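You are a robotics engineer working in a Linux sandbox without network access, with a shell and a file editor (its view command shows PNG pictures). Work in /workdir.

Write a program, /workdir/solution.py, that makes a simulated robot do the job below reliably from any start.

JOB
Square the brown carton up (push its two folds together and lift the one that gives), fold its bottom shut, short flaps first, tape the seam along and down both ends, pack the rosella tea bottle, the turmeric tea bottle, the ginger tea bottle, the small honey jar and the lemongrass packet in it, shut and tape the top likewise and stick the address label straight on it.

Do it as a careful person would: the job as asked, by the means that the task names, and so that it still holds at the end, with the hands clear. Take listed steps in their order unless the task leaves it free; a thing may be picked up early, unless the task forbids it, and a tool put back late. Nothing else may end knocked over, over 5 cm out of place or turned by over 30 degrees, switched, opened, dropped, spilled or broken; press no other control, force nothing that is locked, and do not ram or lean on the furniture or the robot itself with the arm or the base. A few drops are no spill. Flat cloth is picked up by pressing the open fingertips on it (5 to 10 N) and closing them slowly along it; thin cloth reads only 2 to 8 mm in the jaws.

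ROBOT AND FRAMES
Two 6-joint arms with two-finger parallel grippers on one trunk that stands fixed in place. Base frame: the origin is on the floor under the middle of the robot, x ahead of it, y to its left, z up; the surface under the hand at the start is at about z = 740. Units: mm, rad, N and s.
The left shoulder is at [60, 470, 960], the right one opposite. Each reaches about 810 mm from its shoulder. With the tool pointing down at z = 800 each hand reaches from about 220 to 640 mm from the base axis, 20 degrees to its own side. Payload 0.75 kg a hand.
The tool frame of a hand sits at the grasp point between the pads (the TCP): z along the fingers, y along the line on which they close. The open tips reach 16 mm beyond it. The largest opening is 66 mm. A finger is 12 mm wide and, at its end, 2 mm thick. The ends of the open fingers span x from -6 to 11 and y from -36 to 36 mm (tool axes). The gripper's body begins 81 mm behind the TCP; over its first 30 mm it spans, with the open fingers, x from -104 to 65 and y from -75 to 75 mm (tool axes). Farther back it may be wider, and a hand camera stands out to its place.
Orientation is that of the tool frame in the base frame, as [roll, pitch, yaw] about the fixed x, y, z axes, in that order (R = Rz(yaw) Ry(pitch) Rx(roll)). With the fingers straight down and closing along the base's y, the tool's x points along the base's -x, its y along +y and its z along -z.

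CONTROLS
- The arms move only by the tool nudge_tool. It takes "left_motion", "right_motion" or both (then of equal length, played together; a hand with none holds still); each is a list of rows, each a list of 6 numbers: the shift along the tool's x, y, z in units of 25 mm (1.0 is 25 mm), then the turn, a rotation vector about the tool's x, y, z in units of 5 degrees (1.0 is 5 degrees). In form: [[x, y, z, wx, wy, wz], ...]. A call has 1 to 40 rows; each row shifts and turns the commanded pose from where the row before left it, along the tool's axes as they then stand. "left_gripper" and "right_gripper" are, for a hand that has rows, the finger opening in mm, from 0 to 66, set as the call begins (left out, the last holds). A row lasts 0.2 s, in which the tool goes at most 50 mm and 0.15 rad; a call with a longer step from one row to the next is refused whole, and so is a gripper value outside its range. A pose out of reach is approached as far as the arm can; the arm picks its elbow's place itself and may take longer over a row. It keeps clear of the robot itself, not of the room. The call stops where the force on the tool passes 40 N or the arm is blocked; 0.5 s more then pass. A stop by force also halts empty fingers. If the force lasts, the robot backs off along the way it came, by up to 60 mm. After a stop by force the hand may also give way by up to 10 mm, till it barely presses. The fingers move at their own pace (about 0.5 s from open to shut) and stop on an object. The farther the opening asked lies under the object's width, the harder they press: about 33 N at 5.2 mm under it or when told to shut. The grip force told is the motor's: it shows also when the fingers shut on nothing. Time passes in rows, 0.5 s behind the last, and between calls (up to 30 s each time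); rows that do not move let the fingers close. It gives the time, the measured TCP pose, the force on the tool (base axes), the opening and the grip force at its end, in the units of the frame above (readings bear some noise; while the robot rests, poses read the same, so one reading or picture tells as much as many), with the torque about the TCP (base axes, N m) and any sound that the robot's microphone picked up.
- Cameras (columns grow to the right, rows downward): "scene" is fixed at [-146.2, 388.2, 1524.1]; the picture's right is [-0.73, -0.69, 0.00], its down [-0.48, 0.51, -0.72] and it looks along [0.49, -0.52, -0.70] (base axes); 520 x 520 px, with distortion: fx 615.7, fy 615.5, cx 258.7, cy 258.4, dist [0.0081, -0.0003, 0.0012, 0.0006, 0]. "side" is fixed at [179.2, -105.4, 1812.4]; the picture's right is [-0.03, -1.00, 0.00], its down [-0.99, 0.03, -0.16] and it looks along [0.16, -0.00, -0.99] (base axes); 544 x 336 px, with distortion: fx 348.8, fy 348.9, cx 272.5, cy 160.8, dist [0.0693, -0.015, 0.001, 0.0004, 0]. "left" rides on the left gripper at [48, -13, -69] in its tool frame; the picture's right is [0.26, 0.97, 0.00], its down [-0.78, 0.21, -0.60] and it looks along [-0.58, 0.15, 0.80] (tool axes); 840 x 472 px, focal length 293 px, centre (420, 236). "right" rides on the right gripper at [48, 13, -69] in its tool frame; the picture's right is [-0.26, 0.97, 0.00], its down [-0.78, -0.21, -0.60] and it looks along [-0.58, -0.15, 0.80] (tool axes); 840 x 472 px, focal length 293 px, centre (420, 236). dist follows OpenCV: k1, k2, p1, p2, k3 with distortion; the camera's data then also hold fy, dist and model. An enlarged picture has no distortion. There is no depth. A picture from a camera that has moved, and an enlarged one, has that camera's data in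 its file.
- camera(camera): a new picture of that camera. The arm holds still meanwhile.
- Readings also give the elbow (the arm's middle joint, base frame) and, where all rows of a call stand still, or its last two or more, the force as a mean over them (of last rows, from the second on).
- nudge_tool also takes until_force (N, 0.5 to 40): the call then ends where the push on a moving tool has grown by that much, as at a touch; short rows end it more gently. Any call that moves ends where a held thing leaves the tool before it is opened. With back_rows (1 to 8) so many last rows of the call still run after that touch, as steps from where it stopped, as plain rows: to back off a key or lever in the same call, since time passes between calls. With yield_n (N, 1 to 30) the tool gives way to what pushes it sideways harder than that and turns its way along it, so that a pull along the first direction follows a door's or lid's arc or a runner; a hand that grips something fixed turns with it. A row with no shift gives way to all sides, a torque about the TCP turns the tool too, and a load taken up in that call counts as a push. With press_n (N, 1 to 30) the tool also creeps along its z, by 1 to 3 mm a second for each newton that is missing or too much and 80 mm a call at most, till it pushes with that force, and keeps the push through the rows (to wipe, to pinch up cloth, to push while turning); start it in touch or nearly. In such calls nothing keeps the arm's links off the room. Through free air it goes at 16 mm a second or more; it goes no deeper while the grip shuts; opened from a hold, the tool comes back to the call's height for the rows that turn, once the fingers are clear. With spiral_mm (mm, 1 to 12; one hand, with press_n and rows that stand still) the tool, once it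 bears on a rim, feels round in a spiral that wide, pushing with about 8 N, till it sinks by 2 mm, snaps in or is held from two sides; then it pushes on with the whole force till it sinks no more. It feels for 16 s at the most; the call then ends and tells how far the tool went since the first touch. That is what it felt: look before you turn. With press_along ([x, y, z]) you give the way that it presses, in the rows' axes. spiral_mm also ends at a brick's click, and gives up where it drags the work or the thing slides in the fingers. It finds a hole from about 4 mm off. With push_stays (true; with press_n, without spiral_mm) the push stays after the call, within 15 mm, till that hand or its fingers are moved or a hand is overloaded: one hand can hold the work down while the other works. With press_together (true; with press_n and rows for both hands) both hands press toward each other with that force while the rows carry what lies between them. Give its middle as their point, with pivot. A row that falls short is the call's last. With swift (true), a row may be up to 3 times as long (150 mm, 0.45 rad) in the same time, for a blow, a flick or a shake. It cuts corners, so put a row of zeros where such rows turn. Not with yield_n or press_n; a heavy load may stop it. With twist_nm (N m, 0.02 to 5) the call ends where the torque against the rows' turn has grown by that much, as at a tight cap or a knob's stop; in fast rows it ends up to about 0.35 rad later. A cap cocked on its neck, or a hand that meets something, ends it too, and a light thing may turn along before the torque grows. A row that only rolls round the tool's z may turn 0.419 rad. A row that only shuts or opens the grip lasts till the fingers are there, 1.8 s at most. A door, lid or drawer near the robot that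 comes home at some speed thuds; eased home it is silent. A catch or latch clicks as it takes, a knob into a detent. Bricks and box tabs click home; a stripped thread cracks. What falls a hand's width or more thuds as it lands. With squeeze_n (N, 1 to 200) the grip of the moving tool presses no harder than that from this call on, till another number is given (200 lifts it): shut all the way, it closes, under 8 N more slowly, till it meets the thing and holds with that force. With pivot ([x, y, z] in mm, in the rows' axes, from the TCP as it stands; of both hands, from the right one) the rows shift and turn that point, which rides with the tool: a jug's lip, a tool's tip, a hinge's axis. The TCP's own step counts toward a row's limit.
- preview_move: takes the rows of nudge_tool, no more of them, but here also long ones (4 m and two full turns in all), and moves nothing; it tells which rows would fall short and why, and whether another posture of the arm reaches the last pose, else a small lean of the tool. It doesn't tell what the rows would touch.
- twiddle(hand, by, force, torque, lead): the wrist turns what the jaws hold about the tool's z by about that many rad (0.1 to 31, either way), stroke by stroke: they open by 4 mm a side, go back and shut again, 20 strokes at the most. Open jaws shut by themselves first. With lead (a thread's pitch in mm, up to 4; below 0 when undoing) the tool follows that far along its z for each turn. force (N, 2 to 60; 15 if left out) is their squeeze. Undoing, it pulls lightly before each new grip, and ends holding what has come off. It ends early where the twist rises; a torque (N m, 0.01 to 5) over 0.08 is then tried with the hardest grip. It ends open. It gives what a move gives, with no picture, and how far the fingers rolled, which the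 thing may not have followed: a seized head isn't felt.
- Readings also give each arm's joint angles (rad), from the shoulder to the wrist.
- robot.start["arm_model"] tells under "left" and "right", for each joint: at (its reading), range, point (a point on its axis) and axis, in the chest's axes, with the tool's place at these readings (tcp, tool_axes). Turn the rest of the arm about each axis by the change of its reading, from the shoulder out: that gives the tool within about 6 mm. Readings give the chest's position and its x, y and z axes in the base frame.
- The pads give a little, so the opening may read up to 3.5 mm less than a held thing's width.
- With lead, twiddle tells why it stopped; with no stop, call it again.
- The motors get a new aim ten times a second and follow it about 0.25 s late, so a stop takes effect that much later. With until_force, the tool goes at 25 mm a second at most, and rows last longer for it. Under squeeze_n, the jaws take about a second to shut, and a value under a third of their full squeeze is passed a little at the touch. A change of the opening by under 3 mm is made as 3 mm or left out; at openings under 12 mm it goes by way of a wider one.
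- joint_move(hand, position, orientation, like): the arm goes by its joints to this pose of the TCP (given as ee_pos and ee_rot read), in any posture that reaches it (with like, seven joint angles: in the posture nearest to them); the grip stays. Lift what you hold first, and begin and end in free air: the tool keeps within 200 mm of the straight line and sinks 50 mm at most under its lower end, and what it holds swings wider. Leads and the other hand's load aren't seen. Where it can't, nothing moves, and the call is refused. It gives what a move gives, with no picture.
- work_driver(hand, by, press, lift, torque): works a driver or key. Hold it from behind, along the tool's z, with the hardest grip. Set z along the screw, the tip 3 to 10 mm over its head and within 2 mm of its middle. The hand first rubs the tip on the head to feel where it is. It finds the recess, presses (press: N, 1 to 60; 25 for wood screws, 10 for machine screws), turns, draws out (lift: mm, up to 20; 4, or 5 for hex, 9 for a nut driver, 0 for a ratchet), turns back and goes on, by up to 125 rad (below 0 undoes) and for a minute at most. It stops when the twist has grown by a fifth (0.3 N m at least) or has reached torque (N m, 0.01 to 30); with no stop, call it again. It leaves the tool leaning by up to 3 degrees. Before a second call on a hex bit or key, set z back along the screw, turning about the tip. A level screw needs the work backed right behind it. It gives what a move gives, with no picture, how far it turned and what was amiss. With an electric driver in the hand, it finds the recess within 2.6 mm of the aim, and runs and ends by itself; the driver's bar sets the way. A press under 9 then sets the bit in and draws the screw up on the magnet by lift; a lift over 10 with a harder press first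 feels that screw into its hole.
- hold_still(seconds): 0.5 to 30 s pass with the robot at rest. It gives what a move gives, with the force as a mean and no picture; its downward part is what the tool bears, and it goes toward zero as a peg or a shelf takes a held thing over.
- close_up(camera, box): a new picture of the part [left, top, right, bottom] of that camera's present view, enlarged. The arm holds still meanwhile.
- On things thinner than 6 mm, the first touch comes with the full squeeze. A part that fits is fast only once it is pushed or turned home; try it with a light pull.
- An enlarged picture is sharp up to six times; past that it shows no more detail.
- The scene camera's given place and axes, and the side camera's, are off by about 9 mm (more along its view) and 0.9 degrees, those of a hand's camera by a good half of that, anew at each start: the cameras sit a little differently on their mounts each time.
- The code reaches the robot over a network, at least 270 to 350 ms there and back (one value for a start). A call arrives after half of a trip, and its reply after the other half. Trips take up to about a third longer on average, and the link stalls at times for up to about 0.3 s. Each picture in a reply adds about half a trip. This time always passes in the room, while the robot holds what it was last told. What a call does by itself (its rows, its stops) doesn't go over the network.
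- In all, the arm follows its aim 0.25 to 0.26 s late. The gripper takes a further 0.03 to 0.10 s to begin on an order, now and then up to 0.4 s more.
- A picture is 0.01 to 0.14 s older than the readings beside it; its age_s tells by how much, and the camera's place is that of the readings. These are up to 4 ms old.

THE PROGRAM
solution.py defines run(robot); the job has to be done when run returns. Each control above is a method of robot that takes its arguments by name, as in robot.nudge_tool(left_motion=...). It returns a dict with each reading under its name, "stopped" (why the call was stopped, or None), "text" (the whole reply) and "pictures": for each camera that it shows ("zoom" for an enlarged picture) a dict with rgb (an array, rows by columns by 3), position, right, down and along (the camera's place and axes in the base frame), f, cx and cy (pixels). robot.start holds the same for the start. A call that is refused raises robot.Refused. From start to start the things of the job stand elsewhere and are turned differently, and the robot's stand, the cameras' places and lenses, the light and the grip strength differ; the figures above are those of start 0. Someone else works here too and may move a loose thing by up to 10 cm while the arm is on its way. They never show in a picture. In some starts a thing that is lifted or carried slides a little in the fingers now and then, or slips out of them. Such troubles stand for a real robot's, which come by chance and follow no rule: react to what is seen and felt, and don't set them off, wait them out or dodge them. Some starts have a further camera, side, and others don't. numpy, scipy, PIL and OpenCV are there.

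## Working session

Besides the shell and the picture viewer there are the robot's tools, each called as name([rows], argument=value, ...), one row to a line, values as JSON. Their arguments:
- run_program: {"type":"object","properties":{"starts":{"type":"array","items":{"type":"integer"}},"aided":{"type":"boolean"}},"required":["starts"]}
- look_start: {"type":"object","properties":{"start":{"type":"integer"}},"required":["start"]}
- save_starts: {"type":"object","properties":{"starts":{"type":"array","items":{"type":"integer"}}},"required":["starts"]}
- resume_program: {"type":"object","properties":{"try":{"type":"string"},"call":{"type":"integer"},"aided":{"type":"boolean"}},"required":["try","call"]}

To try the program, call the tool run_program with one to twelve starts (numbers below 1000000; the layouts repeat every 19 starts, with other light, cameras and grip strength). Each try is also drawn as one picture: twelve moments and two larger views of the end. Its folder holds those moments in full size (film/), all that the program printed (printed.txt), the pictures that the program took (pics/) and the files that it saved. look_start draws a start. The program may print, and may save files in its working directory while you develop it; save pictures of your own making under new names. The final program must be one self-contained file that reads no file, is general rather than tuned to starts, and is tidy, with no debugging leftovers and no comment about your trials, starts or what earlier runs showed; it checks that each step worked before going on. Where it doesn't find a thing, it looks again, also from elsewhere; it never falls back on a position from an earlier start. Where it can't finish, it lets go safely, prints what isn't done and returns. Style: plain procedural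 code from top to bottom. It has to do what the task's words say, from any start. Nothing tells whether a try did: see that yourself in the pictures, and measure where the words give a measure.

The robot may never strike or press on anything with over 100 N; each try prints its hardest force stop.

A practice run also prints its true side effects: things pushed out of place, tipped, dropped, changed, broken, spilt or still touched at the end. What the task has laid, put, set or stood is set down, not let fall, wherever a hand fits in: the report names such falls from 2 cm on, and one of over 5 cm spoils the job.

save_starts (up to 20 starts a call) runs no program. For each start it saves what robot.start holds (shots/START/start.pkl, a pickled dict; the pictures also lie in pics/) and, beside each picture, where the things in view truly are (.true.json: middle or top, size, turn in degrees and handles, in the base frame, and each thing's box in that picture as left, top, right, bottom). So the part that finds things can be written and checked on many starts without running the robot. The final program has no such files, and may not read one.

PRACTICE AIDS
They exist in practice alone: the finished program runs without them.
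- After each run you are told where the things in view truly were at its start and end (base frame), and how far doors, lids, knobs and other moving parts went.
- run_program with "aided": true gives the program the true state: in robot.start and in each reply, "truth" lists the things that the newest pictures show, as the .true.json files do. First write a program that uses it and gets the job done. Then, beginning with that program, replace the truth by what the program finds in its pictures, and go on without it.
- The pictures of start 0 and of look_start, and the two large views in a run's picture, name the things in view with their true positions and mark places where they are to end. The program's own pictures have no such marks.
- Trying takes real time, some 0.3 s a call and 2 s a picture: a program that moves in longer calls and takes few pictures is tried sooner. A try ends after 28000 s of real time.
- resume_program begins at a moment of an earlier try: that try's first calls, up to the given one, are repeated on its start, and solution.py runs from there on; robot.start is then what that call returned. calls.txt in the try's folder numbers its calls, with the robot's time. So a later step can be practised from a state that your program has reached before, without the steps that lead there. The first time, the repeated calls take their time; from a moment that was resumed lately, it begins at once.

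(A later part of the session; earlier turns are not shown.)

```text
truly, parts that move: brown carton front bottom flap turns from 90 (shut) to 0 (open) degrees: 0 at the start, 0 to 90.4 on the way, 90 at the end; brown carton left bottom flap turns from 90 (shut) to 0 (open) degrees: 0 at the start, 0 to 162.3 on the way, 89.7 at the end; brown carton back bottom flap turns from 90 (shut) to 0 (open) degrees: 0 at the start, -11.3 to 90.5 on the way, 90 at the end; brown carton left wall turns from 90 (shut) to 0 (open) degrees: 2 at the start, 2 to 135 on the way, 89.4 at the end; brown carton right bottom flap turns from 90 (shut) to 0 (open) degrees: -0 at the start, -0 to 168.9 on the way, 89.7 at the end; brown carton back wall turns from 90 (shut) to 0 (open) degrees: 178 at the start, 45 to 178 on the way, 90.6 at the end; brown carton right wall turns from 90 (shut) to 0 (open) degrees: 2 at the start, 2 to 135 on the way, 89.4 at the end; brown carton left top flap turns from 90 (shut) to 0 (open) degrees: 0 at the start, 0 to 138.2 on the way, 89.9 at the end
The carton is packed, taped and labelled.

start 27: the program ran to its end; ended at 2924 s after 1524 calls; force stops 0; side effects: none; picture: runs/083_start27/film.png
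truly, at the start (base frame, mm): brown carton middle [390.0, -199.0, 742.0], turned -82.0 degrees; rosella tea bottle middle [256.0, 172.0, 795.0], turned -148.0 degrees; brown carton inside top [331.0, -208.0, 818.0], turned -82.0 degrees; turmeric tea bottle middle [232.0, 18.0, 795.0], turned -83.0 degrees; ginger tea bottle middle [348.0, 131.0, 795.0], turned -97.0 degrees; small honey jar middle [332.0, 15.0, 772.0], turned 35.0 degrees; lemongrass packet middle [525.0, 151.0, 770.0], turned -73.0 degrees; address label middle [458.0, 25.0, 815.0], turned -98.0 degrees; label feeder middle [484.0, 21.0, 777.0], turned -98.0 degrees; brown carton back wall middle [411.0, -348.0, 751.0], turned to 178.0 degrees (shut 90.0, open 0.0); brown carton back bottom flap middle [308.0, -362.0, 751.0], turned to 0.0 degrees (shut 90.0, open 0.0); brown carton left wall middle [385.0, -165.0, 748.0], turned to 2.0 degrees (shut 90.0, open 0.0); brown carton front bottom flap middle [287.0, -214.0, 742.0], turned to 0.0 degrees (shut 90.0, open 0.0); brown carton left bottom flap middle [286.0, -179.0, 748.0], turned to 0.0 degrees (shut 90.0, open 0.0); brown carton back top flap middle [514.0, -333.0, 751.0], turned to 0.0 degrees (shut 90.0, open 0.0); brown carton front top flap middle [493.0, -185.0, 742.0], turned to 0.0 degrees (shut 90.0, open 0.0)
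truly, at the end (base frame, mm): brown carton middle [344.0, -191.0, 807.0], turned 150.0 degrees; rosella tea bottle middle [386.0, -133.0, 799.0], turned -175.0 degrees; brown carton inside top [382.0, -125.0, 748.0], turned 150.0 degrees; turmeric tea bottle middle [343.0, -163.0, 799.0], turned 105.0 degrees; ginger tea bottle middle [412.0, -84.0, 799.0], turned -88.0 degrees; small honey jar middle [442.0, -123.0, 779.0], turned 131.0 degrees; lemongrass packet middle [356.0, -75.0, 777.0], turned -122.0 degrees; address label middle [361.0, -153.0, 875.0], turned -119.0 degrees; brown carton front top flap middle [363.0, -158.0, 873.0], turned to 90.2 degrees (shut 90.0, open 0.0); blue tape gun middle [461.0, -571.0, 769.0], turned 23.0 degrees; brown carton left top flap middle [445.0, -161.0, 869.0], turned to 89.9 degrees (shut 90.0, open 0.0); brown carton left wall middle [478.0, -180.0, 807.0], turned to 89.2 degrees (shut 90.0, open 0.0); brown carton back top flap middle [400.0, -90.0, 873.0], turned to 90.2 degrees (shut 90.0, open 0.0); brown carton right top flap middle [318.0, -87.0, 869.0], turned to 89.9 degrees (shut 90.0, open 0.0); brown carton front bottom flap middle [363.0, -158.0, 742.0], turned to 90.0 degrees (shut 90.0, open 0.0); brown carton left bottom flap middle [445.0, -161.0, 745.0], turned to 89.7 degrees (shut 90.0, open 0.0)
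truly, parts that move: brown carton back wall turns from 90 (shut) to 0 (open) degrees: 178 at the start, 45 to 178 on the way, 90.8 at the end; brown carton back bottom flap turns from 90 (shut) to 0 (open) degrees: 0 at the start, -7.9 to 90.5 on the way, 90 at the end; brown carton left wall turns from 90 (shut) to 0 (open) degrees: 2 at the start, 2 to 135 on the way, 89.2 at the end; brown carton front bottom flap turns from 90 (shut) to 0 (open) degrees: 0 at the start, -5.8 to 90.4 on the way, 90 at the end; brown carton left bottom flap turns from 90 (shut) to 0 (open) degrees: 0 at the start, 0 to 165.3 on the way, 89.7 at the end; brown carton back top flap turns from 90 (shut) to 0 (open) degrees: 0 at the start, -74.5 to 90.3 on the way, 90.2 at the end; brown carton front top flap turns from 90 (shut) to 0 (open) degrees: 0 at the start, -72.2 to 90.3 on the way, 90.2 at the end; brown carton left top flap turns from 90 (shut) to 0 (open) degrees: 0 at the start, 0 to 138.1 on the way, 89.9 at the end
The carton is packed, taped and labelled.

start 30: the program ran to its end; ended at 2146 s after 1113 calls; force stops 0; side effects: none; picture: runs/083_start30/film.png
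truly, at the start (base frame, mm): brown carton middle [463.0, -241.0, 742.0], turned -108.0 degrees; rosella tea bottle middle [283.0, -103.0, 795.0], turned -120.0 degrees; brown carton inside top [406.0, -223.0, 818.0], turned -108.0 degrees; turmeric tea bottle middle [421.0, -24.0, 795.0], turned 72.0 degrees; ginger tea bottle middle [297.0, 210.0, 795.0], turned -166.0 degrees; small honey jar middle [354.0, 57.0, 772.0], turned 114.0 degrees; lemongrass packet middle [422.0, 155.0, 770.0], turned -35.0 degrees; address label middle [549.0, -21.0, 815.0], turned -100.0 degrees; brown carton front bottom flap middle [363.0, -209.0, 742.0], turned to 0.0 degrees (shut 90.0, open 0.0); brown carton left bottom flap middle [378.0, -177.0, 748.0], turned to 0.0 degrees (shut 90.0, open 0.0); brown carton back bottom flap middle [318.0, -352.0, 751.0], turned to 0.0 degrees (shut 90.0, open 0.0); brown carton left wall middle [473.0, -207.0, 748.0], turned to 2.0 degrees (shut 90.0, open 0.0); brown carton right bottom flap middle [312.0, -387.0, 744.0], turned to -0.0 degrees (shut 90.0, open 0.0); brown carton back wall middle [417.0, -383.0, 751.0], turned to 178.0 degrees (shut 90.0, open 0.0); brown carton right wall middle [407.0, -417.0, 744.0], turned to 2.0 degrees (shut 90.0, open 0.0); brown carton left top flap middle [568.0, -237.0, 748.0], turned to 0.0 degrees (shut 90.0, open 0.0)
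truly, at the end (base frame, mm): brown carton middle [315.0, -224.0, 807.0], turned 157.0 degrees; rosella tea bottle middle [362.0, -110.0, 799.0], turned -123.0 degrees; brown carton inside top [345.0, -153.0, 748.0], turned 157.0 degrees; turmeric tea bottle middle [349.0, -158.0, 799.0], turned -95.0 degrees; ginger tea bottle middle [314.0, -193.0, 799.0], turned 14.0 degrees; small honey jar middle [404.0, -141.0, 779.0], turned 41.0 degrees; lemongrass packet middle [309.0, -113.0, 777.0], turned -110.0 degrees; address label middle [329.0, -183.0, 875.0], turned -112.0 degrees; brown carton front top flap middle [330.0, -188.0, 873.0], turned to 90.2 degrees (shut 90.0, open 0.0); brown carton left top flap middle [411.0, -182.0, 869.0], turned to 89.9 degrees (shut 90.0, open 0.0); blue tape gun middle [441.0, -604.0, 769.0], turned 6.0 degrees; brown carton left wall middle [447.0, -196.0, 807.0], turned to 88.9 degrees (shut 90.0, open 0.0); brown carton back top flap middle [357.0, -116.0, 873.0], turned to 90.2 degrees (shut 90.0, open 0.0); brown carton right top flap middle [276.0, -123.0, 869.0], turned to 89.9 degrees (shut 90.0, open 0.0); brown carton front bottom flap middle [330.0, -188.0, 742.0], turned to 90.0 degrees (shut 90.0, open 0.0); brown carton left bottom flap middle [411.0, -182.0, 745.0], turned to 89.7 degrees (shut 90.0, open 0.0)
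truly, parts that move: brown carton front bottom flap turns from 90 (shut) to 0 (open) degrees: 0 at the start, 0 to 90.5 on the way, 90 at the end; brown carton left bottom flap turns from 90 (shut) to 0 (open) degrees: 0 at the start, 0 to 161 on the way, 89.7 at the end; brown carton back bottom flap turns from 90 (shut) to 0 (open) degrees: 0 at the start, -10.2 to 90.5 on the way, 90 at the end; brown carton left wall turns from 90 (shut) to 0 (open) degrees: 2 at the start, 2 to 135 on the way, 88.9 at the end; brown carton right bottom flap turns from 90 (shut) to 0 (open) degrees: -0 at the start, -0 to 166.5 on the way, 89.7 at the end; brown carton back wall turns from 90 (shut) to 0 (open) degrees: 178 at the start, 45 to 178 on the way, 91.1 at the end; brown carton right wall turns from 90 (shut) to 0 (open) degrees: 2 at the start, 2 to 135 on the way, 88.9 at the end; brown carton left top flap turns from 90 (shut) to 0 (open) degrees: 0 at the start, 0 to 138.2 on the way, 89.9 at the end
The carton is packed, taped and labelled.

start 31: the program ran to its end; ended at 1038 s after 517 calls; force stops 0; side effects: none; picture: runs/083_start31/film.png
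truly, at the start (base frame, mm): brown carton middle [363.0, -114.0, 742.0], turned -78.0 degrees; rosella tea bottle middle [412.0, 148.0, 795.0], turned -67.0 degrees; brown carton inside top [305.0, -126.0, 818.0], turned -78.0 degrees; turmeric tea bottle middle [575.0, 13.0, 795.0], turned 101.0 degrees; ginger tea bottle middle [276.0, 135.0, 795.0], turned -28.0 degrees; small honey jar middle [363.0, 49.0, 772.0], turned -85.0 degrees; lemongrass packet middle [314.0, 230.0, 770.0], turned 60.0 degrees; address label middle [562.0, 145.0, 815.0], turned -99.0 degrees; brown carton left wall middle [356.0, -80.0, 748.0], turned to 2.0 degrees (shut 90.0, open 0.0); brown carton left bottom flap middle [258.0, -100.0, 748.0], turned to 0.0 degrees (shut 90.0, open 0.0); brown carton front bottom flap middle [262.0, -136.0, 742.0], turned to 0.0 degrees (shut 90.0, open 0.0); brown carton left top flap middle [454.0, -59.0, 748.0], turned to 0.0 degrees (shut 90.0, open 0.0); brown carton front top flap middle [465.0, -93.0, 742.0], turned to 0.0 degrees (shut 90.0, open 0.0); brown carton back wall middle [394.0, -261.0, 751.0], turned to 178.0 degrees (shut 90.0, open 0.0); brown carton back bottom flap middle [292.0, -282.0, 751.0], turned to 0.0 degrees (shut 90.0, open 0.0); brown carton back top flap middle [496.0, -240.0, 751.0], turned to 0.0 degrees (shut 90.0, open 0.0)
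truly, at the end (base frame, mm): brown carton middle [350.0, -175.0, 881.0], turned -25.0 degrees; rosella tea bottle middle [412.0, 148.0, 795.0], turned -67.0 degrees; brown carton inside top [382.0, -105.0, 941.0], turned -25.0 degrees; turmeric tea bottle middle [575.0, 13.0, 795.0], turned 101.0 degrees; ginger tea bottle middle [276.0, 135.0, 795.0], turned -28.0 degrees; small honey jar middle [437.0, 242.0, 772.0], turned -86.0 degrees; lemongrass packet middle [314.0, 230.0, 770.0], turned 60.0 degrees; address label middle [562.0, 145.0, 815.0], turned -99.0 degrees; brown carton front bottom flap middle [351.0, -173.0, 985.0], turned to 2.6 degrees (shut 90.0, open 0.0); brown carton right bottom flap middle [453.0, -136.0, 940.0], turned to 95.0 degrees (shut 90.0, open 0.0); brown carton back bottom flap middle [408.0, -66.0, 970.0], turned to 53.3 degrees (shut 90.0, open 0.0); brown carton right wall middle [487.0, -153.0, 881.0], turned to 87.4 degrees (shut 90.0, open 0.0); brown carton left bottom flap middle [318.0, -77.0, 942.0], turned to 91.2 degrees (shut 90.0, open 0.0); brown carton back wall middle [420.0, -38.0, 881.0], turned to 92.6 degrees (shut 90.0, open 0.0); brown carton left wall middle [284.0, -60.0, 881.0], turned to 87.4 degrees (shut 90.0, open 0.0); brown carton right top flap middle [486.0, -153.0, 781.0], turned to 1.4 degrees (shut 90.0, open 0.0)
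truly, parts that move: brown carton left wall turns from 90 (shut) to 0 (open) degrees: 2 at the start, 2 to 135 on the way, 87.4 at the end; brown carton left bottom flap turns from 90 (shut) to 0 (open) degrees: 0 at the start, 0 to 156.1 on the way, 91.2 at the end; brown carton front bottom flap turns from 90 (shut) to 0 (open) degrees: 0 at the start, 0 to 15.1 on the way, 2.6 at the end; brown carton left top flap turns from 90 (shut) to 0 (open) degrees: 0 at the start, -1.4 to 0 on the way, -1.4 at the end; brown carton front top flap turns from 90 (shut) to 0 (open) degrees: 0 at the start, -1.9 to 1.3 on the way, -1.1 at the end; brown carton back wall turns from 90 (shut) to 0 (open) degrees: 178 at the start, 45 to 178 on the way, 92.6 at the end; brown carton back bottom flap turns from 90 (shut) to 0 (open) degrees: 0 at the start, -11.6 to 90.5 on the way, 53.3 at the end; brown carton back top flap turns from 90 (shut) to 0 (open) degrees: 0 at the start, 0 to 15.7 on the way, 6.9 at the end

start 33: the program ran to its end; ended at 1947 s after 1050 calls; force stops 0; side effects: none; picture: runs/083_start33/film.png
truly, at the start (base frame, mm): brown carton middle [363.0, -75.0, 742.0], turned -90.0 degrees; rosella tea bottle middle [421.0, 278.0, 795.0], turned 113.0 degrees; brown carton inside top [303.0, -75.0, 818.0], turned -90.0 degrees; turmeric tea bottle middle [247.0, 180.0, 795.0], turned -92.0 degrees; ginger tea bottle middle [251.0, 255.0, 795.0], turned -106.0 degrees; small honey jar middle [316.0, 140.0, 772.0], turned 88.0 degrees; lemongrass packet middle [334.0, 259.0, 770.0], turned 87.0 degrees; address label middle [478.0, 175.0, 815.0], turned -90.0 degrees; brown carton left wall middle [363.0, -40.0, 748.0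], turned to 2.0 degrees (shut 90.0, open 0.0); brown carton left bottom flap middle [263.0, -40.0, 748.0], turned to 0.0 degrees (shut 90.0, open 0.0); brown carton front bottom flap middle [259.0, -75.0, 742.0], turned to 0.0 degrees (shut 90.0, open 0.0); brown carton left top flap middle [463.0, -40.0, 748.0], turned to 0.0 degrees (shut 90.0, open 0.0); brown carton front top flap middle [467.0, -75.0, 742.0], turned to 0.0 degrees (shut 90.0, open 0.0); brown carton back wall middle [363.0, -225.0, 751.0], turned to 178.0 degrees (shut 90.0, open 0.0); brown carton back bottom flap middle [259.0, -225.0, 751.0], turned to 0.0 degrees (shut 90.0, open 0.0); label feeder middle [504.0, 175.0, 777.0], turned -90.0 degrees
truly, at the end (base frame, mm): brown carton middle [312.0, -221.0, 807.0], turned 153.0 degrees; rosella tea bottle middle [324.0, -194.0, 799.0], turned -53.0 degrees; brown carton inside top [346.0, -152.0, 748.0], turned 153.0 degrees; turmeric tea bottle middle [370.0, -109.0, 799.0], turned -74.0 degrees; ginger tea bottle middle [351.0, -156.0, 799.0], turned 145.0 degrees; small honey jar middle [408.0, -145.0, 779.0], turned 28.0 degrees; lemongrass packet middle [315.0, -112.0, 777.0], turned 64.0 degrees; address label middle [328.0, -182.0, 875.0], turned -117.0 degrees; blue tape gun middle [372.0, -474.0, 769.0], turned 9.0 degrees; brown carton front top flap middle [329.0, -187.0, 873.0], turned to 90.2 degrees (shut 90.0, open 0.0); brown carton left top flap middle [411.0, -185.0, 869.0], turned to 89.9 degrees (shut 90.0, open 0.0); label feeder middle [504.0, 175.0, 777.0], turned -90.0 degrees; brown carton left wall middle [445.0, -202.0, 807.0], turned to 89.2 degrees (shut 90.0, open 0.0); brown carton back top flap middle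 [362.0, -117.0, 873.0], turned to 90.2 degrees (shut 90.0, open 0.0); brown carton right top flap middle [280.0, -119.0, 869.0], turned to 89.9 degrees (shut 90.0, open 0.0); brown carton front bottom flap middle [329.0, -187.0, 742.0], turned to 90.0 degrees (shut 90.0, open 0.0)
truly, parts that move: brown carton left wall turns from 90 (shut) to 0 (open) degrees: 2 at the start, 2 to 135 on the way, 89.2 at the end; brown carton left bottom flap turns from 90 (shut) to 0 (open) degrees: 0 at the start, 0 to 152.2 on the way, 89.7 at the end; brown carton front bottom flap turns from 90 (shut) to 0 (open) degrees: 0 at the start, 0 to 90.3 on the way, 90 at the end; brown carton left top flap turns from 90 (shut) to 0 (open) degrees: 0 at the start, 0 to 138.2 on the way, 89.9 at the end; brown carton front top flap turns from 90 (shut) to 0 (open) degrees: 0 at the start, -70.4 to 90.3 on the way, 90.2 at the end; brown carton back wall turns from 90 (shut) to 0 (open) degrees: 178 at the start, 45 to 178 on the way, 90.8 at the end; brown carton back bottom flap turns from 90 (shut) to 0 (open) degrees: 0 at the start, -9.8 to 90.4 on the way, 90 at the end; brown carton back top flap turns from 90 (shut) to 0 (open) degrees: 0 at the start, -75.8 to 90.3 on the way, 90.2 at the end
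The carton is packed, taped and labelled.

start 35: the program ran to its end; ended at 2077 s after 1098 calls; force stops 0; side effects: none; picture: runs/083_start35/film.png
truly, at the start (base frame, mm): brown carton middle [379.0, -233.0, 742.0], turned -87.0 degrees; rosella tea bottle middle [364.0, 205.0, 795.0], turned -175.0 degrees; brown carton inside top [319.0, -237.0, 818.0], turned -87.0 degrees; turmeric tea bottle middle [313.0, 37.0, 795.0], turned -179.0 degrees; ginger tea bottle middle [467.0, 120.0, 795.0], turned 148.0 degrees; small honey jar middle [272.0, 233.0, 772.0], turned 99.0 degrees; lemongrass packet middle [268.0, 146.0, 770.0], turned 6.0 degrees; address label middle [525.0, -35.0, 815.0], turned -81.0 degrees; brown carton left wall middle [377.0, -198.0, 748.0], turned to 2.0 degrees (shut 90.0, open 0.0); brown carton left bottom flap middle [277.0, -204.0, 748.0], turned to 0.0 degrees (shut 90.0, open 0.0); brown carton front bottom flap middle [275.0, -239.0, 742.0], turned to 0.0 degrees (shut 90.0, open 0.0); label feeder middle [551.0, -31.0, 777.0], turned -81.0 degrees; brown carton left top flap middle [477.0, -193.0, 748.0], turned to 0.0 degrees (shut 90.0, open 0.0); brown carton front top flap middle [483.0, -228.0, 742.0], turned to 0.0 degrees (shut 90.0, open 0.0); brown carton back wall middle [387.0, -383.0, 751.0], turned to 178.0 degrees (shut 90.0, open 0.0); brown carton back bottom flap middle [284.0, -389.0, 751.0], turned to 0.0 degrees (shut 90.0, open 0.0)
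truly, at the end (base frame, mm): brown carton middle [314.0, -238.0, 807.0], turned 155.0 degrees; rosella tea bottle middle [324.0, -208.0, 799.0], turned 21.0 degrees; brown carton inside top [346.0, -168.0, 748.0], turned 155.0 degrees; turmeric tea bottle middle [345.0, -167.0, 799.0], turned 74.0 degrees; ginger tea bottle middle [366.0, -124.0, 799.0], turned 148.0 degrees; small honey jar middle [400.0, -159.0, 779.0], turned 53.0 degrees; lemongrass packet middle [308.0, -123.0, 777.0], turned 65.0 degrees; address label middle [329.0, -199.0, 875.0], turned -114.0 degrees; brown carton front top flap middle [330.0, -203.0, 873.0], turned to 90.2 degrees (shut 90.0, open 0.0); brown carton left top flap middle [410.0, -199.0, 869.0], turned to 89.9 degrees (shut 90.0, open 0.0); blue tape gun middle [453.0, -592.0, 769.0], turned 33.0 degrees; brown carton left wall middle [446.0, -214.0, 807.0], turned to 88.2 degrees (shut 90.0, open 0.0); brown carton back top flap middle [358.0, -131.0, 873.0], turned to 90.2 degrees (shut 90.0, open 0.0); brown carton right top flap middle [278.0, -135.0, 869.0], turned to 89.9 degrees (shut 90.0, open 0.0); brown carton front bottom flap middle [330.0, -203.0, 742.0], turned to 90.0 degrees (shut 90.0, open 0.0); brown carton left bottom flap middle [410.0, -199.0, 745.0], turned to 89.7 degrees (shut 90.0, open 0.0)
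truly, parts that move: brown carton left wall turns from 90 (shut) to 0 (open) degrees: 2 at the start, 2 to 135 on the way, 88.2 at the end; brown carton left bottom flap turns from 90 (shut) to 0 (open) degrees: 0 at the start, 0 to 163.3 on the way, 89.7 at the end; brown carton front bottom flap turns from 90 (shut) to 0 (open) degrees: 0 at the start, 0 to 90.5 on the way, 90 at the end; brown carton left top flap turns from 90 (shut) to 0 (open) degrees: 0 at the start, 0 to 138.2 on the way, 89.9 at the end; brown carton front top flap turns from 90 (shut) to 0 (open) degrees: 0 at the start, -69.2 to 90.3 on the way, 90.2 at the end; brown carton back wall turns from 90 (shut) to 0 (open) degrees: 178 at the start, 45 to 178 on the way, 91.8 at the end; brown carton back bottom flap turns from 90 (shut) to 0 (open) degrees: 0 at the start, -8.4 to 90.5 on the way, 90 at the end; brown carton right wall turns from 90 (shut) to 0 (open) degrees: 2 at the start, 2 to 135 on the way, 88.2 at the end
The carton is packed, taped and labelled.

start 40: the program ran to its end; ended at 2179 s after 1127 calls; force stops 0; side effects: none; picture: runs/083_start40/film.png
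truly, at the start (base frame, mm): brown carton middle [413.0, -225.0, 742.0], turned -90.0 degrees; rosella tea bottle middle [325.0, 134.0, 795.0], turned -125.0 degrees; brown carton inside top [353.0, -225.0, 818.0], turned -90.0 degrees; turmeric tea bottle middle [366.0, -50.0, 795.0], turned 175.0 degrees; ginger tea bottle middle [323.0, 33.0, 795.0], turned -106.0 degrees; small honey jar middle [443.0, -49.0, 772.0], turned 48.0 degrees; lemongrass packet middle [414.0, 103.0, 770.0], turned -32.0 degrees; address label middle [528.0, 25.0, 815.0], turned -90.0 degrees; brown carton back wall middle [413.0, -375.0, 751.0], turned to 178.0 degrees (shut 90.0, open 0.0); brown carton back bottom flap middle [309.0, -375.0, 751.0], turned to 0.0 degrees (shut 90.0, open 0.0); brown carton front bottom flap middle [309.0, -225.0, 742.0], turned to 0.0 degrees (shut 90.0, open 0.0); brown carton left wall middle [413.0, -190.0, 748.0], turned to 2.0 degrees (shut 90.0, open 0.0); brown carton left bottom flap middle [313.0, -190.0, 748.0], turned to 0.0 degrees (shut 90.0, open 0.0); label feeder middle [554.0, 25.0, 777.0], turned -90.0 degrees; brown carton back top flap middle [517.0, -375.0, 751.0], turned to 0.0 degrees (shut 90.0, open 0.0); brown carton front top flap middle [517.0, -225.0, 742.0], turned to 0.0 degrees (shut 90.0, open 0.0)
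truly, at the end (base frame, mm): brown carton middle [317.0, -228.0, 807.0], turned 156.0 degrees; rosella tea bottle middle [361.0, -114.0, 799.0], turned -124.0 degrees; brown carton inside top [348.0, -158.0, 748.0], turned 156.0 degrees; turmeric tea bottle middle [350.0, -163.0, 799.0], turned 69.0 degrees; ginger tea bottle middle [318.0, -192.0, 799.0], turned 80.0 degrees; small honey jar middle [400.0, -146.0, 779.0], turned 63.0 degrees; lemongrass packet middle [313.0, -115.0, 777.0], turned 66.0 degrees; address label middle [328.0, -186.0, 875.0], turned -113.0 degrees; brown carton front top flap middle [332.0, -194.0, 873.0], turned to 90.2 degrees (shut 90.0, open 0.0); brown carton left top flap middle [413.0, -189.0, 869.0], turned to 89.9 degrees (shut 90.0, open 0.0); blue tape gun middle [414.0, -614.0, 769.0], turned 11.0 degrees; brown carton left wall middle [448.0, -203.0, 807.0], turned to 88.3 degrees (shut 90.0, open 0.0); brown carton back top flap middle [360.0, -121.0, 873.0], turned to 90.2 degrees (shut 90.0, open 0.0); brown carton right top flap middle [279.0, -126.0, 869.0], turned to 89.9 degrees (shut 90.0, open 0.0); brown carton front bottom flap middle [332.0, -194.0, 742.0], turned to 90.0 degrees (shut 90.0, open 0.0); brown carton left bottom flap middle [413.0, -189.0, 745.0], turned to 89.7 degrees (shut 90.0, open 0.0)
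truly, parts that move: brown carton back wall turns from 90 (shut) to 0 (open) degrees: 178 at the start, 45 to 178 on the way, 91.7 at the end; brown carton back bottom flap turns from 90 (shut) to 0 (open) degrees: 0 at the start, -10.5 to 90.5 on the way, 90 at the end; brown carton front bottom flap turns from 90 (shut) to 0 (open) degrees: 0 at the start, 0 to 90.4 on the way, 90 at the end; brown carton left wall turns from 90 (shut) to 0 (open) degrees: 2 at the start, 2 to 135 on the way, 88.3 at the end; brown carton left bottom flap turns from 90 (shut) to 0 (open) degrees: 0 at the start, 0 to 164.3 on the way, 89.7 at the end; brown carton back top flap turns from 90 (shut) to 0 (open) degrees: 0 at the start, -76.6 to 90.3 on the way, 90.2 at the end; brown carton front top flap turns from 90 (shut) to 0 (open) degrees: 0 at the start, -70.4 to 90.3 on the way, 90.2 at the end; brown carton left top flap turns from 90 (shut) to 0 (open) degrees: 0 at the start, 0 to 138.3 on the way, 89.9 at the end
The carton is packed, taped and labelled.
```

```bash
cd /workdir/dev; mkdir -p bak83; cp lib.py cam.py cal.py see.py room.py find.py s[0-9].py bak83/; for s in 9 6 13 37 38 20 27 30 31 33 35 40; do ./lg 083 $s -g "TROUB|FAIL|END|^==" | awk '/^==/{st=$2; next} /^##/{printf "%s: ", $2; next} {printf "[%s] %s; ", st, substr($0,1,90)} END{print ""}'; done; ./lj 083 31 3 3 | cut -c1-250 | grep -v "^crease" | head -70
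```

```text
083_start9: [8] TROUBLE the tape gun does not follow the carton; [9] END 1126 2150 MB 471; 
083_start6: [1] TROUBLE a move was stopped (stopped in row 4 (left hand): the held thing left the tool; th; [4] TROUBLE the blade does not cut the tape; [6] TROUBLE the jar is not where it was; [9] END 1112 2044 MB 474; 
083_start13: [8] TROUBLE the right hand cannot reach [153. 35. 1028.]; [8] TROUBLE the right hand cannot reach [160. 39. 1028.]; [9] END 1356 2595 MB 481; 
083_start37: [9] END 1187 2283 MB 470; 
083_start38: [9] END 1069 2026 MB 472; 
083_start20: [9] END 1135 2112 MB 461; 
083_start27: [7] TROUBLE a flap does not give; [7] TROUBLE a flap does not give; [8] TROUBLE the tape gun does not follow the carton; [8] TROUBLE the tape gun does not follow the carton; [8] TROUBLE the tape gun does not follow the carton; [9] END 1524 2924 MB 472; 
083_start30: [6] TROUBLE the packet is not where it was; [9] END 1113 2146 MB 462; 
083_start31: [3] TROUBLE a flap does not give; [3] FAILED the flaps do not stay folded None; [3] END 517 1036 MB 441; 
083_start33: [9] END 1050 1946 MB 436; 
083_start35: [4] TROUBLE the blade does not cut the tape; [9] END 1098 2077 MB 458; 
083_start40: [6] TROUBLE a move was stopped (stopped in row 4 (left hand): the held thing left the tool; th; [9] END 1127 2179 MB 482; 

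## 083_start31
== 3 folding the bottom 240 487
fold 0 behind [2. 0.] #249 |l [202 -140 1007] e=[-2 0 -1] g=0.0 |r [479 -221 1011] e=[0 -1 1] g=0.0 C=[313 -225 881] -21.9/90 lw=81 rw=81
fold 0 behind [4. 1.] #250 |l [218 -149 1007] e=[-5 0 -1] g=0.0 |r [460 -213 1011] e=[1 -1 1] g=0.0 C=[314 -226 881] -21.9/90 lw=81 rw=81
fold 20 behind [11. 6.] #251 |l [230 -160 1005] e=[-14 -3 0] g=0.0 |r [443 -208 1008] e=[4 -4 1] g=0.0 C=[319 -234 881] -20.9/90 lb=13 lw=88 rb=14 rw=88
fold 45 behind [6. 2.] #252 |l [247 -167 990] e=[-15 -4 -4] g=0.0 |r [426 -199 995] e=[3 -3 -1] g=0.0 C=[319 -233 881] -20.9/90 lb=45 lw=89 rb=41 rw=89
fold 60 behind [2. 2.] #253 |l [256 -170 979] e=[-14 -4 -4] g=0.0 |r [419 -195 986] e=[3 -2 1] g=0.0 C=[320 -233 881] -20.9/90 lb=65 lw=89 rb=56 rw=89
fold 75 behind [-1. -2.] #254 |l [260 -172 967] e=[-16 -4 -4] g=0.0 |r [413 -193 970] e=[2 -2 -2] g=0.0 C=[319 -233 881] -20.9/90 lb=84 lw=89 rb=76 rw=89
fold 90 behind [-4. -2.] #255 |l [267 -173 954] e=[-12 -4 -4] g=0.0 |r [412 -192 957] e=[2 -2 -2] g=0.0 C=[319 -233 881] -20.9/90 lb=102 lw=89 rb=93 rw=89
fold 125 behind [-7. -1.] #256 |l [267 -166 925] e=[-5 -1 -5] g=0.0 |r [410 -211 929] e=[0 0 -2] g=0.0 C=[313 -242 881] -24.9/90 lb=134 lw=91 rb=131 rw=91
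fold 60 behind [1. -1.] #257 |l [271 -166 985] e=[0 0 1] g=0.0 |r [414 -193 985] e=[-1 0 0] g=0.0 C=[314 -233 881] -22.9/90 lb=84 lw=87 rb=69 rw=87
carton 0.55 #270 (346,-164,68) shear -4 flaps [0 3 85 71] | off [-2.5 0.8 0.5] yaw 1.1 th 87 [0.2, 0.4, 83.9, 68.8]
peak 1 144.9
peak -1 163.47
carton 0.56 #307 (352,-174,71) shear -3 flaps [-2 6 85 97] | off [-2.8 -3.1 0.5] yaw 0.5 th 87 [0.2, 0.4, 84.3, 95.6]
peak 1 154.84
carton 0.52 #329 (347,-169,72) shear -2 flaps [-4 8 97 92] | off [-1.2 -4.7 0.5] yaw -0.5 th 87 [0.2, 0.4, 95.7, 95.5]
fold 0 behind [1. 0.] #336 |l [380 -52 1018] e=[0 1 1] g=0.0 |r [307 -278 1013] e=[-1 0 0] g=0.0 C=[321 -236 881] -17.9/90 lb=96 lw=87 rb=96 rw=87
fold 0 behind [3. 2.] #337 |l [371 -81 1015] e=[1 2 -2] g=0.0 |r [316 -249 1009] e=[-1 -2 -1] g=0.0 C=[320 -237 881] -18.9/90 lb=96 lw=87 rb=96 rw=87
fold 20 behind [6. 3.] #338 |l [368 -100 1010] e=[6 6 -4] g=0.0 |r [323 -234 1002] e=[0 -5 -3] g=0.0 C=[322 -232 881] -19.9/90 bb=25 fb=14 lb=96 lw=87 rb=96 rw=87
fold 32 behind [4. 1.] #339 |l [369 -109 1000] e=[10 8 -9] g=0.0 |r [326 -227 995] e=[0 -5 -5] g=0.0 C=[325 -224 881] -20.9/90 bb=45 fb=15 lb=96 lw=87 rb=96 rw=87
fold 45 behind [-0. -2.] #340 |l [363 -120 993] e=[7 6 -9] g=0.0 |r [327 -219 988] e=[-1 -4 -6] g=0.0 C=[331 -212 881] -19.9/90 bb=67 fb=10 lb=96 lw=87 rb=96 rw=87
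fold 75 behind [-13. -7.] #341 |l [343 -142 964] e=[-8 -1 -13] g=0.0 |r [329 -206 965] e=[-3 -3 -8] g=0.0 C=[338 -196 881] -16.9/90 bb=76 fb=3 lb=92 lw=87 rb=96 rw=87
fold 90 behind [-13. -8.] #342 |l [342 -143 949] e=[-8 0 -13] g=0.0 |r [329 -204 954] e=[-4 -2 -8] g=0.0 C=[339 -193 881] -16.9/90 bb=86 fb=3 lb=92 lw=87 rb=95 rw=87
fold 45 behind [0. -1.] #343 |l [355 -125 1001] e=[0 1 -1] g=0.0 |r [327 -215 992] e=[-1 0 -2] g=0.0 C=[339 -193 881] -16.9/90 bb=44 fb=3 lb=92 lw=87 rb=95 rw=87
carton 0.37 #355 (348,-167,74) shear -3 flaps [4 47 94 100] | off [-16.1 -45.6 0.5] yaw 0.5 th 87 [43.6, 2.7, 92.3, 95.4]
carton 0.56 #355 (365,-121,74) shear -4 flaps [44 5 94 99] | off [-1.3 1. 0.5] yaw 0.4 th 87 [43.6, 2.7, 92.3, 95.4]
centre (365,-121,74)
carton 0.57 #372 (355,-161,68) shear -3 flaps [44 3 94 101] | off [0.6 0.4 0.5] yaw -0.4 th 87 [43.4, 2.3, 92.2, 95.4]
fold 0 behind [-2. 1.] #380 |l [377 -88 1010] e=[-2 1 -3] g=0.0 |r [310 -265 1023] e=[0 -1 -1] g=0.0 C=[322 -230 881] -21.9/90 bb=43 fb=2 lb=92 lw=87 rb=95 rw=87
fold 0 behind [1. 2.] #381 |l [371 -105 995] e=[0 2 -1] g=0.0 |r [319 -242 1021] e=[-1 -2 -1] g=0.0 C=[322 -230 881] -21.9/90 bb=43 fb=2 lb=92 lw=87 rb=95 rw=87
fold 20 behind [-4. -1.] #382 |l [370 -112 980] e=[2 3 -7] g=0.0 |r [328 -218 1015] e=[-1 0 -3] g=0.0 C=[326 -222 890] -21.9/93 bb=76 fb=12 lb=92 lw=87 rb=95 rw=87
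fold 32 behind [-6. -1.] #383 |l [370 -114 975] e=[3 3 -9] g=0.0 |r [332 -208 1008] e=[-2 -1 -4] g=0.0 C=[330 -212 897] -21.9/96 bb=87 bt=4 fb=9 lb=92 lw=87 rb=95 rw=87
fold 45 behind [-4. -3.] #384 |l [369 -117 973] e=[3 2 -6] g=0.0 |r [336 -200 997] e=[-1 -3 -7] g=0.0 C=[334 -201 900] -21.9/98 bb=90 bt=8 fb=7 lb=92 lw=87 rb=95 rw=87
fold 75 behind [-15. 2.] #385 |l [360 -123 952] e=[-4 0 -15] g=0.0 |r [344 -184 979] e=[1 -2 2] g=0.0 C=[343 -185 905] -21.9/102 bb=89 fb=3 lb=91 lw=88 rb=95 rw=88
fold 90 behind [-13. 19.] #386 |l [362 -122 949] e=[-3 1 -13] g=0.0 |r [350 -181 981] e=[5 0 19] g=0.0 C=[349 -182 908] -21.9/103 bb=90 lb=95 lw=90 rb=95 rw=90
fold 0 behind [-0. -0.] #387 |l [370 -107 996] e=[-2 0 0] g=0.0 |r [320 -240 1021] e=[0 0 -1] g=0.0 C=[346 -190 909] -18.9/102 bb=50 lb=91 lw=87 rb=95 rw=87
TROUBLE a flap does not give
carton 0.58 #402 (360,-161,72) shear -4 flaps [48 5 92 99] | off [-1.6 0.7 0.5] yaw 0.6 th 87 [47.8, 1.6, 91.1, 95.1]
fold 0 behind [-0. 0.] #410 |l [377 -91 1012] e=[0 0 -1] g=0.0 |r [322 -265 1025] e=[0 0 0] g=0.0 C=[332 -232 881] -18.9/90 bb=48 lb=91 lw=87 rb=95 rw=87
fold 0 behind [-0. 1.] #411 |l [371 -107 993] e=[-1 0 -1] g=0.0 |r [329 -242 1022] e=[0 -1 0] g=0.0 C=[332 -231 882] -18.9/90 bb=48 lb=91 lw=87 rb=95 rw=87
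fold 20 behind [-6. -0.] #412 |l [370 -113 977] e=[1 2 -8] g=0.0 |r [335 -218 1015] e=[-2 0 -2] g=0.0 C=[335 -221 892] -18.9/94 bb=81 bt=2 fb=10 lb=91 lw=87 rb=95 rw=87
fold 32 behind [-8. -2.] #413 |l [370 -115 971] e=[2 2 -10] g=0.0 |r [338 -208 1007] e=[-2 -1 -5] g=0.0 C=[339 -212 896] -18.9/96 bb=90 bt=6 fb=8 lb=91 lw=87 rb=95 rw=87
fold 45 behind [-5. -2.] #414 |l [371 -117 971] e=[3 2 -6] g=0.0 |r [343 -202 996] e=[0 -4 -7] g=0.0 C=[342 -204 896] -18.9/97 bb=90 bt=11 fb=9 lb=91 lw=87 rb=95 rw=87
fold 75 behind [-16. -8.] #415 |l [363 -122 951] e=[-4 0 -16] g=0.0 |r [345 -185 968] e=[-3 -2 -9] g=0.0 C=[351 -167 881] -18.9/90 bb=82 lb=91 lw=87 rb=95 rw=87
fold 90 behind [-14. -9.] #416 |l [362 -123 947] e=[-4 0 -14] g=0.0 |r [347 -184 952] e=[-3 -3 -9] g=0.0 C=[351 -167 881] -18.9/90 bb=85 lb=91 lw=87 rb=95 rw=87
fold 45 behind [-1. -1.] #417 |l [366 -119 977] e=[-2 0 0] g=0.0 |r [343 -198 1001] e=[-1 0 -2] g=0.0 C=[351 -166 881] -18.9/90 bb=54 lb=91 lw=87 rb=95 rw=87
carton 0.29 #429 (352,-151,63) shear -10 flaps [25 47 90 90] | off [-44.9 -46.1 0.5] yaw -7.7 th 87 [52.8, 1.7, 91.0, 95.0]
carton 0.53 #429 (379,-95,70) shear -2 flaps [55 3 93 95] | off [-0.5 -0. 0.5] yaw -0.8 th 87 [52.8, 1.7, 91.0, 95.0]
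centre (379,-95,70)
carton 0.56 #446 (354,-162,69) shear -4 flaps [53 6 92 96] | off [-2.6 1.4 0.5] yaw 0.2 th 87 [52.6, 2.5, 91.0, 95.0]
fold 0 behind [1. 1.] #454 |l [373 -97 1012] e=[0 1 1] g=0.0 |r [312 -265 1024] e=[0 -1 -1] g=0.0 C=[324 -232 881] -20.9/90 bb=53 bt=2 fb=2 lb=91 lw=87 rb=95 rw=87
fold 0 behind [-0. 2.] #455 |l [367 -111 990] e=[0 1 -1] g=0.0 |r [320 -241 1021] e=[-1 -2 -1] g=0.0 C=[324 -232 882] -20.9/90 bb=53 bt=2 fb=3 lb=91 lw=87 rb=95 rw=87
fold 20 behind [-4. -0.] #456 |l [369 -115 975] e=[4 3 -7] g=0.0 |r [328 -218 1015] e=[-2 0 -2] g=0.0 C=[329 -221 892] -20.9/94 bb=84 bt=3 fb=9 lb=91 lw=87 rb=95 rw=87
fold 32 behind [-6. -1.] #457 |l [369 -116 971] e=[4 3 -9] g=0.0 |r [333 -209 1007] e=[-1 -1 -5] g=0.0 C=[333 -212 895] -20.9/96 bb=90 bt=7 fb=9 lb=91 lw=87 rb=95 rw=87
fold 45 behind [-4. -3.] #458 |l [369 -118 970] e=[6 3 -6] g=0.0 |r [337 -202 995] e=[0 -4 -7] g=0.0 C=[336 -203 894] -20.9/96 bb=90 bt=14 fb=9 lb=91 lw=87 rb=95 rw=87
fold 75 behind [4. -6.] #459 |l [382 -113 968] e=[20 11 2] g=0.0 |r [348 -198 967] e=[5 -14 -9] g=0.0 C=[350 -194 892] -19.9/96 bb=90 fb=3 lb=91 lw=87 rb=95 rw=87
fold 90 behind [-13. -9.] #460 |l [365 -121 949] e=[2 3 -13] g=0.0 |r [340 -185 952] e=[-4 -4 -9] g=0.0 C=[348 -174 881] -20.9/90 bb=90 fb=3 lb=91 lw=87 rb=95 rw=87
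fold 45 behind [1. -1.] #461 |l [362 -122 977] e=[-2 -1 1] g=0.0 |r [336 -197 1002] e=[-1 0 -1] g=0.0 C=[347 -173 881] -20.9/90 bb=59 fb=3 lb=91 lw=87 rb=95 rw=87
carton 0.36 #473 (353,-153,69) shear -3 flaps [6 47 93 96] | off [-25.7 -49.8 0.5] yaw -0.2 th 87 [53.2, 2.7, 91.3, 95.1]
carton 0.48 #473 (375,-110,66) shear -0 flaps [52 13 92 97] | off [-4.5 -6.2 0.5] yaw -3.4 th 87 [53.2, 2.7, 91.3, 95.1]
centre (375,-110,66)
carton 0.56 #490 (360,-161,68) shear -3 flaps [55 3 93 101] | off [-0.1 1. 0.5] yaw 0.2 th 87 [53.0, 1.9, 90.8, 95.1]
fold 0 behind [3. 1.] #498 |l [378 -98 1015] e=[-1 1 4] g=0.0 |r [314 -266 1022] e=[-1 0 -1] g=0.0 C=[327 -231 881] -21.9/90 bb=53 bt=5 lb=91 lw=87 rb=95 rw=87
fold 0 behind [-0. 1.] #499 |l [374 -112 989] e=[1 0 -1] g=0.0 |r [324 -242 1021] e=[-1 -1 -1] g=0.0 C=[327 -231 881] -21.9/90 bb=53 bt=5 lb=91 lw=87 rb=95 rw=87
fold 20 behind [-2. 0.] #500 |l [375 -117 978] e=[5 1 -4] g=0.0 |r [333 -219 1015] e=[-1 -1 -2] g=0.0 C=[331 -221 891] -21.9/94 bb=80 bt=6 fb=9 lb=91 lw=87 rb=95 rw=87
fold 32 behind [-5. -2.] #501 |l [373 -118 973] e=[3 1 -6] g=0.0 |r [336 -208 1008] e=[-2 0 -5] g=0.0 C=[335 -211 898] -21.9/97 bb=90 bt=8 fb=7 lb=91 lw=87 rb=95 rw=87
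fold 45 behind [-4. -2.] #502 |l [374 -117 969] e=[5 4 -6] g=0.0 |r [341 -202 997] e=[-1 -4 -7] g=0.0 C=[338 -204 893] -21.9/96 bb=90 bt=16 fb=9 lb=91 lw=87 rb=95 rw=87
fold 75 behind [4. -5.] #503 |l [389 -112 969] e=[21 11 3] g=0.0 |r [354 -197 969] e=[6 -14 -8] g=0.0 C=[351 -191 894] -22.9/97 bb=90 fb=3 lb=91 lw=87 rb=95 rw=87
```

```bash
cd /workdir/dev; ./lj 083 27 7 7 | cut -c1-250 | grep -v "^crease" | sed -n '17,48p' | sed 's/ g=0.0//g'; echo; ./lj 083 13 7 7 | cut -c1-250 | grep -v "^crease" | tail -12 | sed 's/ g=0.0//g'
```

```text
carton 0.48 #979 (352,-166,69) shear 4 flaps [-40 -31 99 90] | off [47.9 144.3 5.5] yaw 0.1 th 87 [-35.1, -36.5, 80.4, 93.1]
fold 0 behind [2. 1.] #986 |l [406 -10 948] e=[1 2 1] |r [289 -319 943] e=[0 -1 2] C=[326 -236 807] 158.7/90 bt=-36 fb=90 ft=-35 lt=80 rt=93 rw=87
fold 0 behind [-2. 2.] #987 |l [379 -84 958] e=[1 -3 11] |r [315 -250 938] e=[-1 -2 -2] C=[326 -238 807] 157.7/90 fb=90 ft=-5 lt=80 lw=87 rt=92 rw=87
fold 20 behind [2. 1.] #988 |l [372 -99 940] e=[2 3 -4] |r [322 -231 935] e=[-2 -2 -3] C=[328 -222 807] 155.7/90 bt=29 fb=90 lt=80 lw=87 rt=88 rw=87
fold 32 behind [12. 4.] #989 |l [380 -102 939] e=[14 10 -1] |r [324 -228 927] e=[-3 -8 -7] C=[334 -222 807] 154.7/90 bt=32 fb=90 lt=81 lw=87 rt=88 rw=87
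fold 45 behind [23. -0.] #990 |l [392 -104 937] e=[29 19 5] |r [329 -223 916] e=[-2 -12 -12] C=[341 -218 807] 150.7/90 bt=34 fb=90 lt=81 lw=87 rt=88 rw=87
fold 0 behind [4. -1.] #991 |l [383 -79 948] e=[5 2 2] |r [316 -248 941] e=[-1 1 0] C=[340 -216 807] 151.7/90 bb=90 bt=17 ft=-11 lt=80 lw=87 rt=88 rw=87
TROUBLE a flap does not give
carton 0.53 #1007 (374,-144,61) shear 3 flaps [9 -10 92 86] | off [67.1 141.3 5.5] yaw -0.3 th 87 [-11.0, 4.6, 80.4, 87.3]
carton 0.51 #1015 (373,-148,61) shear 3 flaps [5 -8 92 86] | off [65.5 138. 5.5] yaw -0.4 th 87 [-11.0, 4.6, 80.4, 87.3]
peak -1 143.08
carton 0.51 #1035 (370,-146,62) shear 3 flaps [5 -11 92 88] | off [65.6 138.9 5.5] yaw -0.2 th 87 [-11.0, 4.5, 82.3, 87.3]
fold 0 behind [0. 1.] #1042 |l [422 -35 941] e=[-1 1 -2] |r [307 -261 951] e=[0 -2 2] C=[337 -215 807] 151.7/90 bb=90 bt=4 ft=-11 lt=82 rt=87 rw=87
fold 0 behind [-4. 1.] #1043 |l [397 -70 937] e=[-7 -1 -2] |r [325 -226 948] e=[0 -2 -1] C=[337 -215 807] 151.7/90 bb=90 bt=6 ft=-3 lt=82 lw=87 rt=87 rw=87
fold 20 behind [3. 3.] #1044 |l [398 -84 932] e=[3 3 -3] |r [336 -208 943] e=[-1 -4 -4] C=[334 -201 814] 147.7/92 bb=90 bt=34 lt=82 lw=88 rt=88 rw=88
fold 32 behind [11. 4.] #1045 |l [404 -85 930] e=[13 9 -1] |r [340 -203 934] e=[-2 -9 -8] C=[343 -200 812] 149.7/92 bb=90 bt=38 ft=4 lt=82 lw=88 rt=88 rw=88
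fold 45 behind [21. 1.] #1046 |l [414 -85 928] e=[27 16 4] |r [345 -197 923] e=[-2 -12 -10] C=[356 -195 807] 149.7/90 bt=40 fb=90 ft=6 lt=83 lw=88 rt=88 rw=88
fold 0 behind [5. 0.] #1047 |l [408 -67 941] e=[4 3 2] |r [324 -224 949] e=[-1 1 0] C=[354 -198 807] 151.7/90 bb=90 bt=19 ft=-8 lt=82 lw=88 rt=88 rw=88
TROUBLE a flap does not give
carton 0.48 #1063 (386,-134,60) shear 4 flaps [5 -3 92 89] | off [64.7 133.3 5.5] yaw -1.4 th 88 [-8.0, 6.5, 82.3, 85.6]
carton 0.49 #1071 (386,-134,60) shear 4 flaps [5 -3 92 88] | off [65.6 133.4 5.5] yaw -1.8 th 88 [-8.0, 6.5, 82.3, 85.6]
fold 0 behind [1. -1.] #1078 |l [438 -33 944] e=[1 1 0] |r [324 -237 947] e=[0 1 1] C=[354 -198 807] 151.7/90 bt=6 ft=-8 lt=82 lw=88 rt=86 rw=88
fold 0 behind [1. 3.] #1079 |l [421 -58 941] e=[0 1 -1] |r [337 -213 945] e=[-2 -2 -2] C=[354 -198 807] 151.7/90 bt=6 ft=-8 lt=82 lw=88 rt=86 rw=88
fold 20 behind [-4. 2.] #1080 |l [407 -78 933] e=[-4 -1 -4] |r [349 -193 942] e=[-2 -2 -2] C=[352 -197 807] 151.7/90 bb=90 bt=31 ft=13 lt=82 lw=89 rt=87 rw=89
fold 32 behind [6. 2.] #1081 |l [413 -79 932] e=[6 5 -1] |r [356 -190 932] e=[-1 -8 -7] C=[353 -193 807] 149.7/90 bb=90 bt=33 ft=18 lt=83 lw=89 rt=86 rw=89
fold 45 behind [3. -1.] #1082 |l [409 -88 924] e=[6 4 -2] |r [361 -178 926] e=[-1 -4 -5] C=[353 -193 807] 149.7/90 bb=90 bt=48 ft=34 lt=86 lw=89 rt=87 rw=89
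fold 75 behind [-3. -1.] #1083 |l [402 -99 900] e=[5 3 -5] |r [370 -163 906] e=[1 -2 -1] C=[353 -193 807] 149.7/90 bb=90 bt=78 ft=69 lt=89 lw=89 rt=89 rw=89
fold 90 behind [-3. -1.] #1084 |l [401 -100 890] e=[6 4 -3] |r [372 -160 892] e=[1 -2 -1] C=[353 -193 807] 149.7/90 bt=90 fb=90 ft=90 lt=90 lw=89 rt=90 rw=89
fold 45 behind [2. 0.] #1085 |l [404 -91 927] e=[1 1 1] |r [361 -174 932] e=[0 0 0] C=[353 -193 807] 149.7/90 bb=90 bt=48 ft=45 lt=87 lw=89 rt=88 rw=89
carton 0.50 #1098 (390,-127,60) shear 2 flaps [46 49 92 93] | off [73.4 134.5 5.5] yaw 0.1 th 89 [44.8, 45.7, 87.2, 87.3]

fold 45 behind [0. -1.] #1011 |l [382 -122 932] e=[-2 0 1] |r [348 -209 927] e=[-1 1 -2] C=[366 -191 807] 147.7/90 bt=41 fb=90 ft=5 lt=87 lw=88 rt=94 rw=88
carton 0.38 #1024 (381,-176,58) shear 11 flaps [53 47 96 90] | off [41.5 87.8 5.5] yaw 0.7 th 88 [5.1, 40.8, 87.0, 94.2]
carton 0.56 #1024 (405,-128,57) shear 4 flaps [43 6 98 91] | off [74.6 131.6 5.5] yaw -0.2 th 88 [5.1, 40.8, 87.0, 94.2]
fold 0 behind [1. 0.] #1031 |l [438 -60 943] e=[0 2 -1] |r [344 -219 957] e=[0 0 1] C=[366 -191 807] 147.7/90 bb=90 bt=41 ft=5 lt=87 lw=88 rt=94 rw=88
fold 0 behind [0. 2.] #1032 |l [429 -77 926] e=[1 0 -1] |r [358 -200 951] e=[0 -3 -2] C=[366 -191 807] 147.7/90 bb=90 bt=41 ft=6 lt=87 lw=88 rt=94 rw=88
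fold 20 behind [-5. 0.] #1033 |l [421 -85 913] e=[-3 0 -5] |r [369 -178 946] e=[-2 0 -2] C=[366 -191 807] 147.7/90 bb=90 bt=59 ft=27 lt=88 lw=88 rt=94 rw=88
fold 32 behind [-6. 0.] #1034 |l [419 -87 908] e=[-3 0 -6] |r [374 -169 940] e=[-2 -1 -2] C=[366 -191 807] 147.7/90 bb=90 bt=67 ft=37 lt=88 lw=88 rt=94 rw=88
fold 45 behind [-5. -1.] #1035 |l [418 -89 905] e=[-2 1 -5] |r [380 -160 931] e=[-2 0 -2] C=[366 -191 807] 147.7/90 bb=90 bt=72 ft=48 lt=89 lw=88 rt=94 rw=88
fold 75 behind [-8. -4.] #1036 |l [417 -91 891] e=[-1 1 -8] |r [388 -148 904] e=[-2 0 -4] C=[366 -191 807] 147.7/90 bb=90 bt=90 ft=80 lt=90 lw=88 rt=94 rw=88
fold 90 behind [-2. 1.] #1037 |l [418 -91 890] e=[0 2 -2] |r [389 -147 893] e=[-2 -1 1] C=[366 -191 807] 147.7/90 bb=90 bt=90 ft=90 lt=91 lw=88 rt=94 rw=88
fold 45 behind [3. -0.] #1038 |l [422 -89 913] e=[2 0 3] |r [382 -160 934] e=[0 0 0] C=[366 -191 807] 147.7/90 bb=90 bt=61 ft=48 lt=89 lw=88 rt=94 rw=88
carton 0.53 #1051 (404,-126,58) shear 4 flaps [54 47 98 92] | off [74.6 132.6 5.5] yaw -0.0 th 88 [46.4, 49.3, 88.5, 94.2]
```

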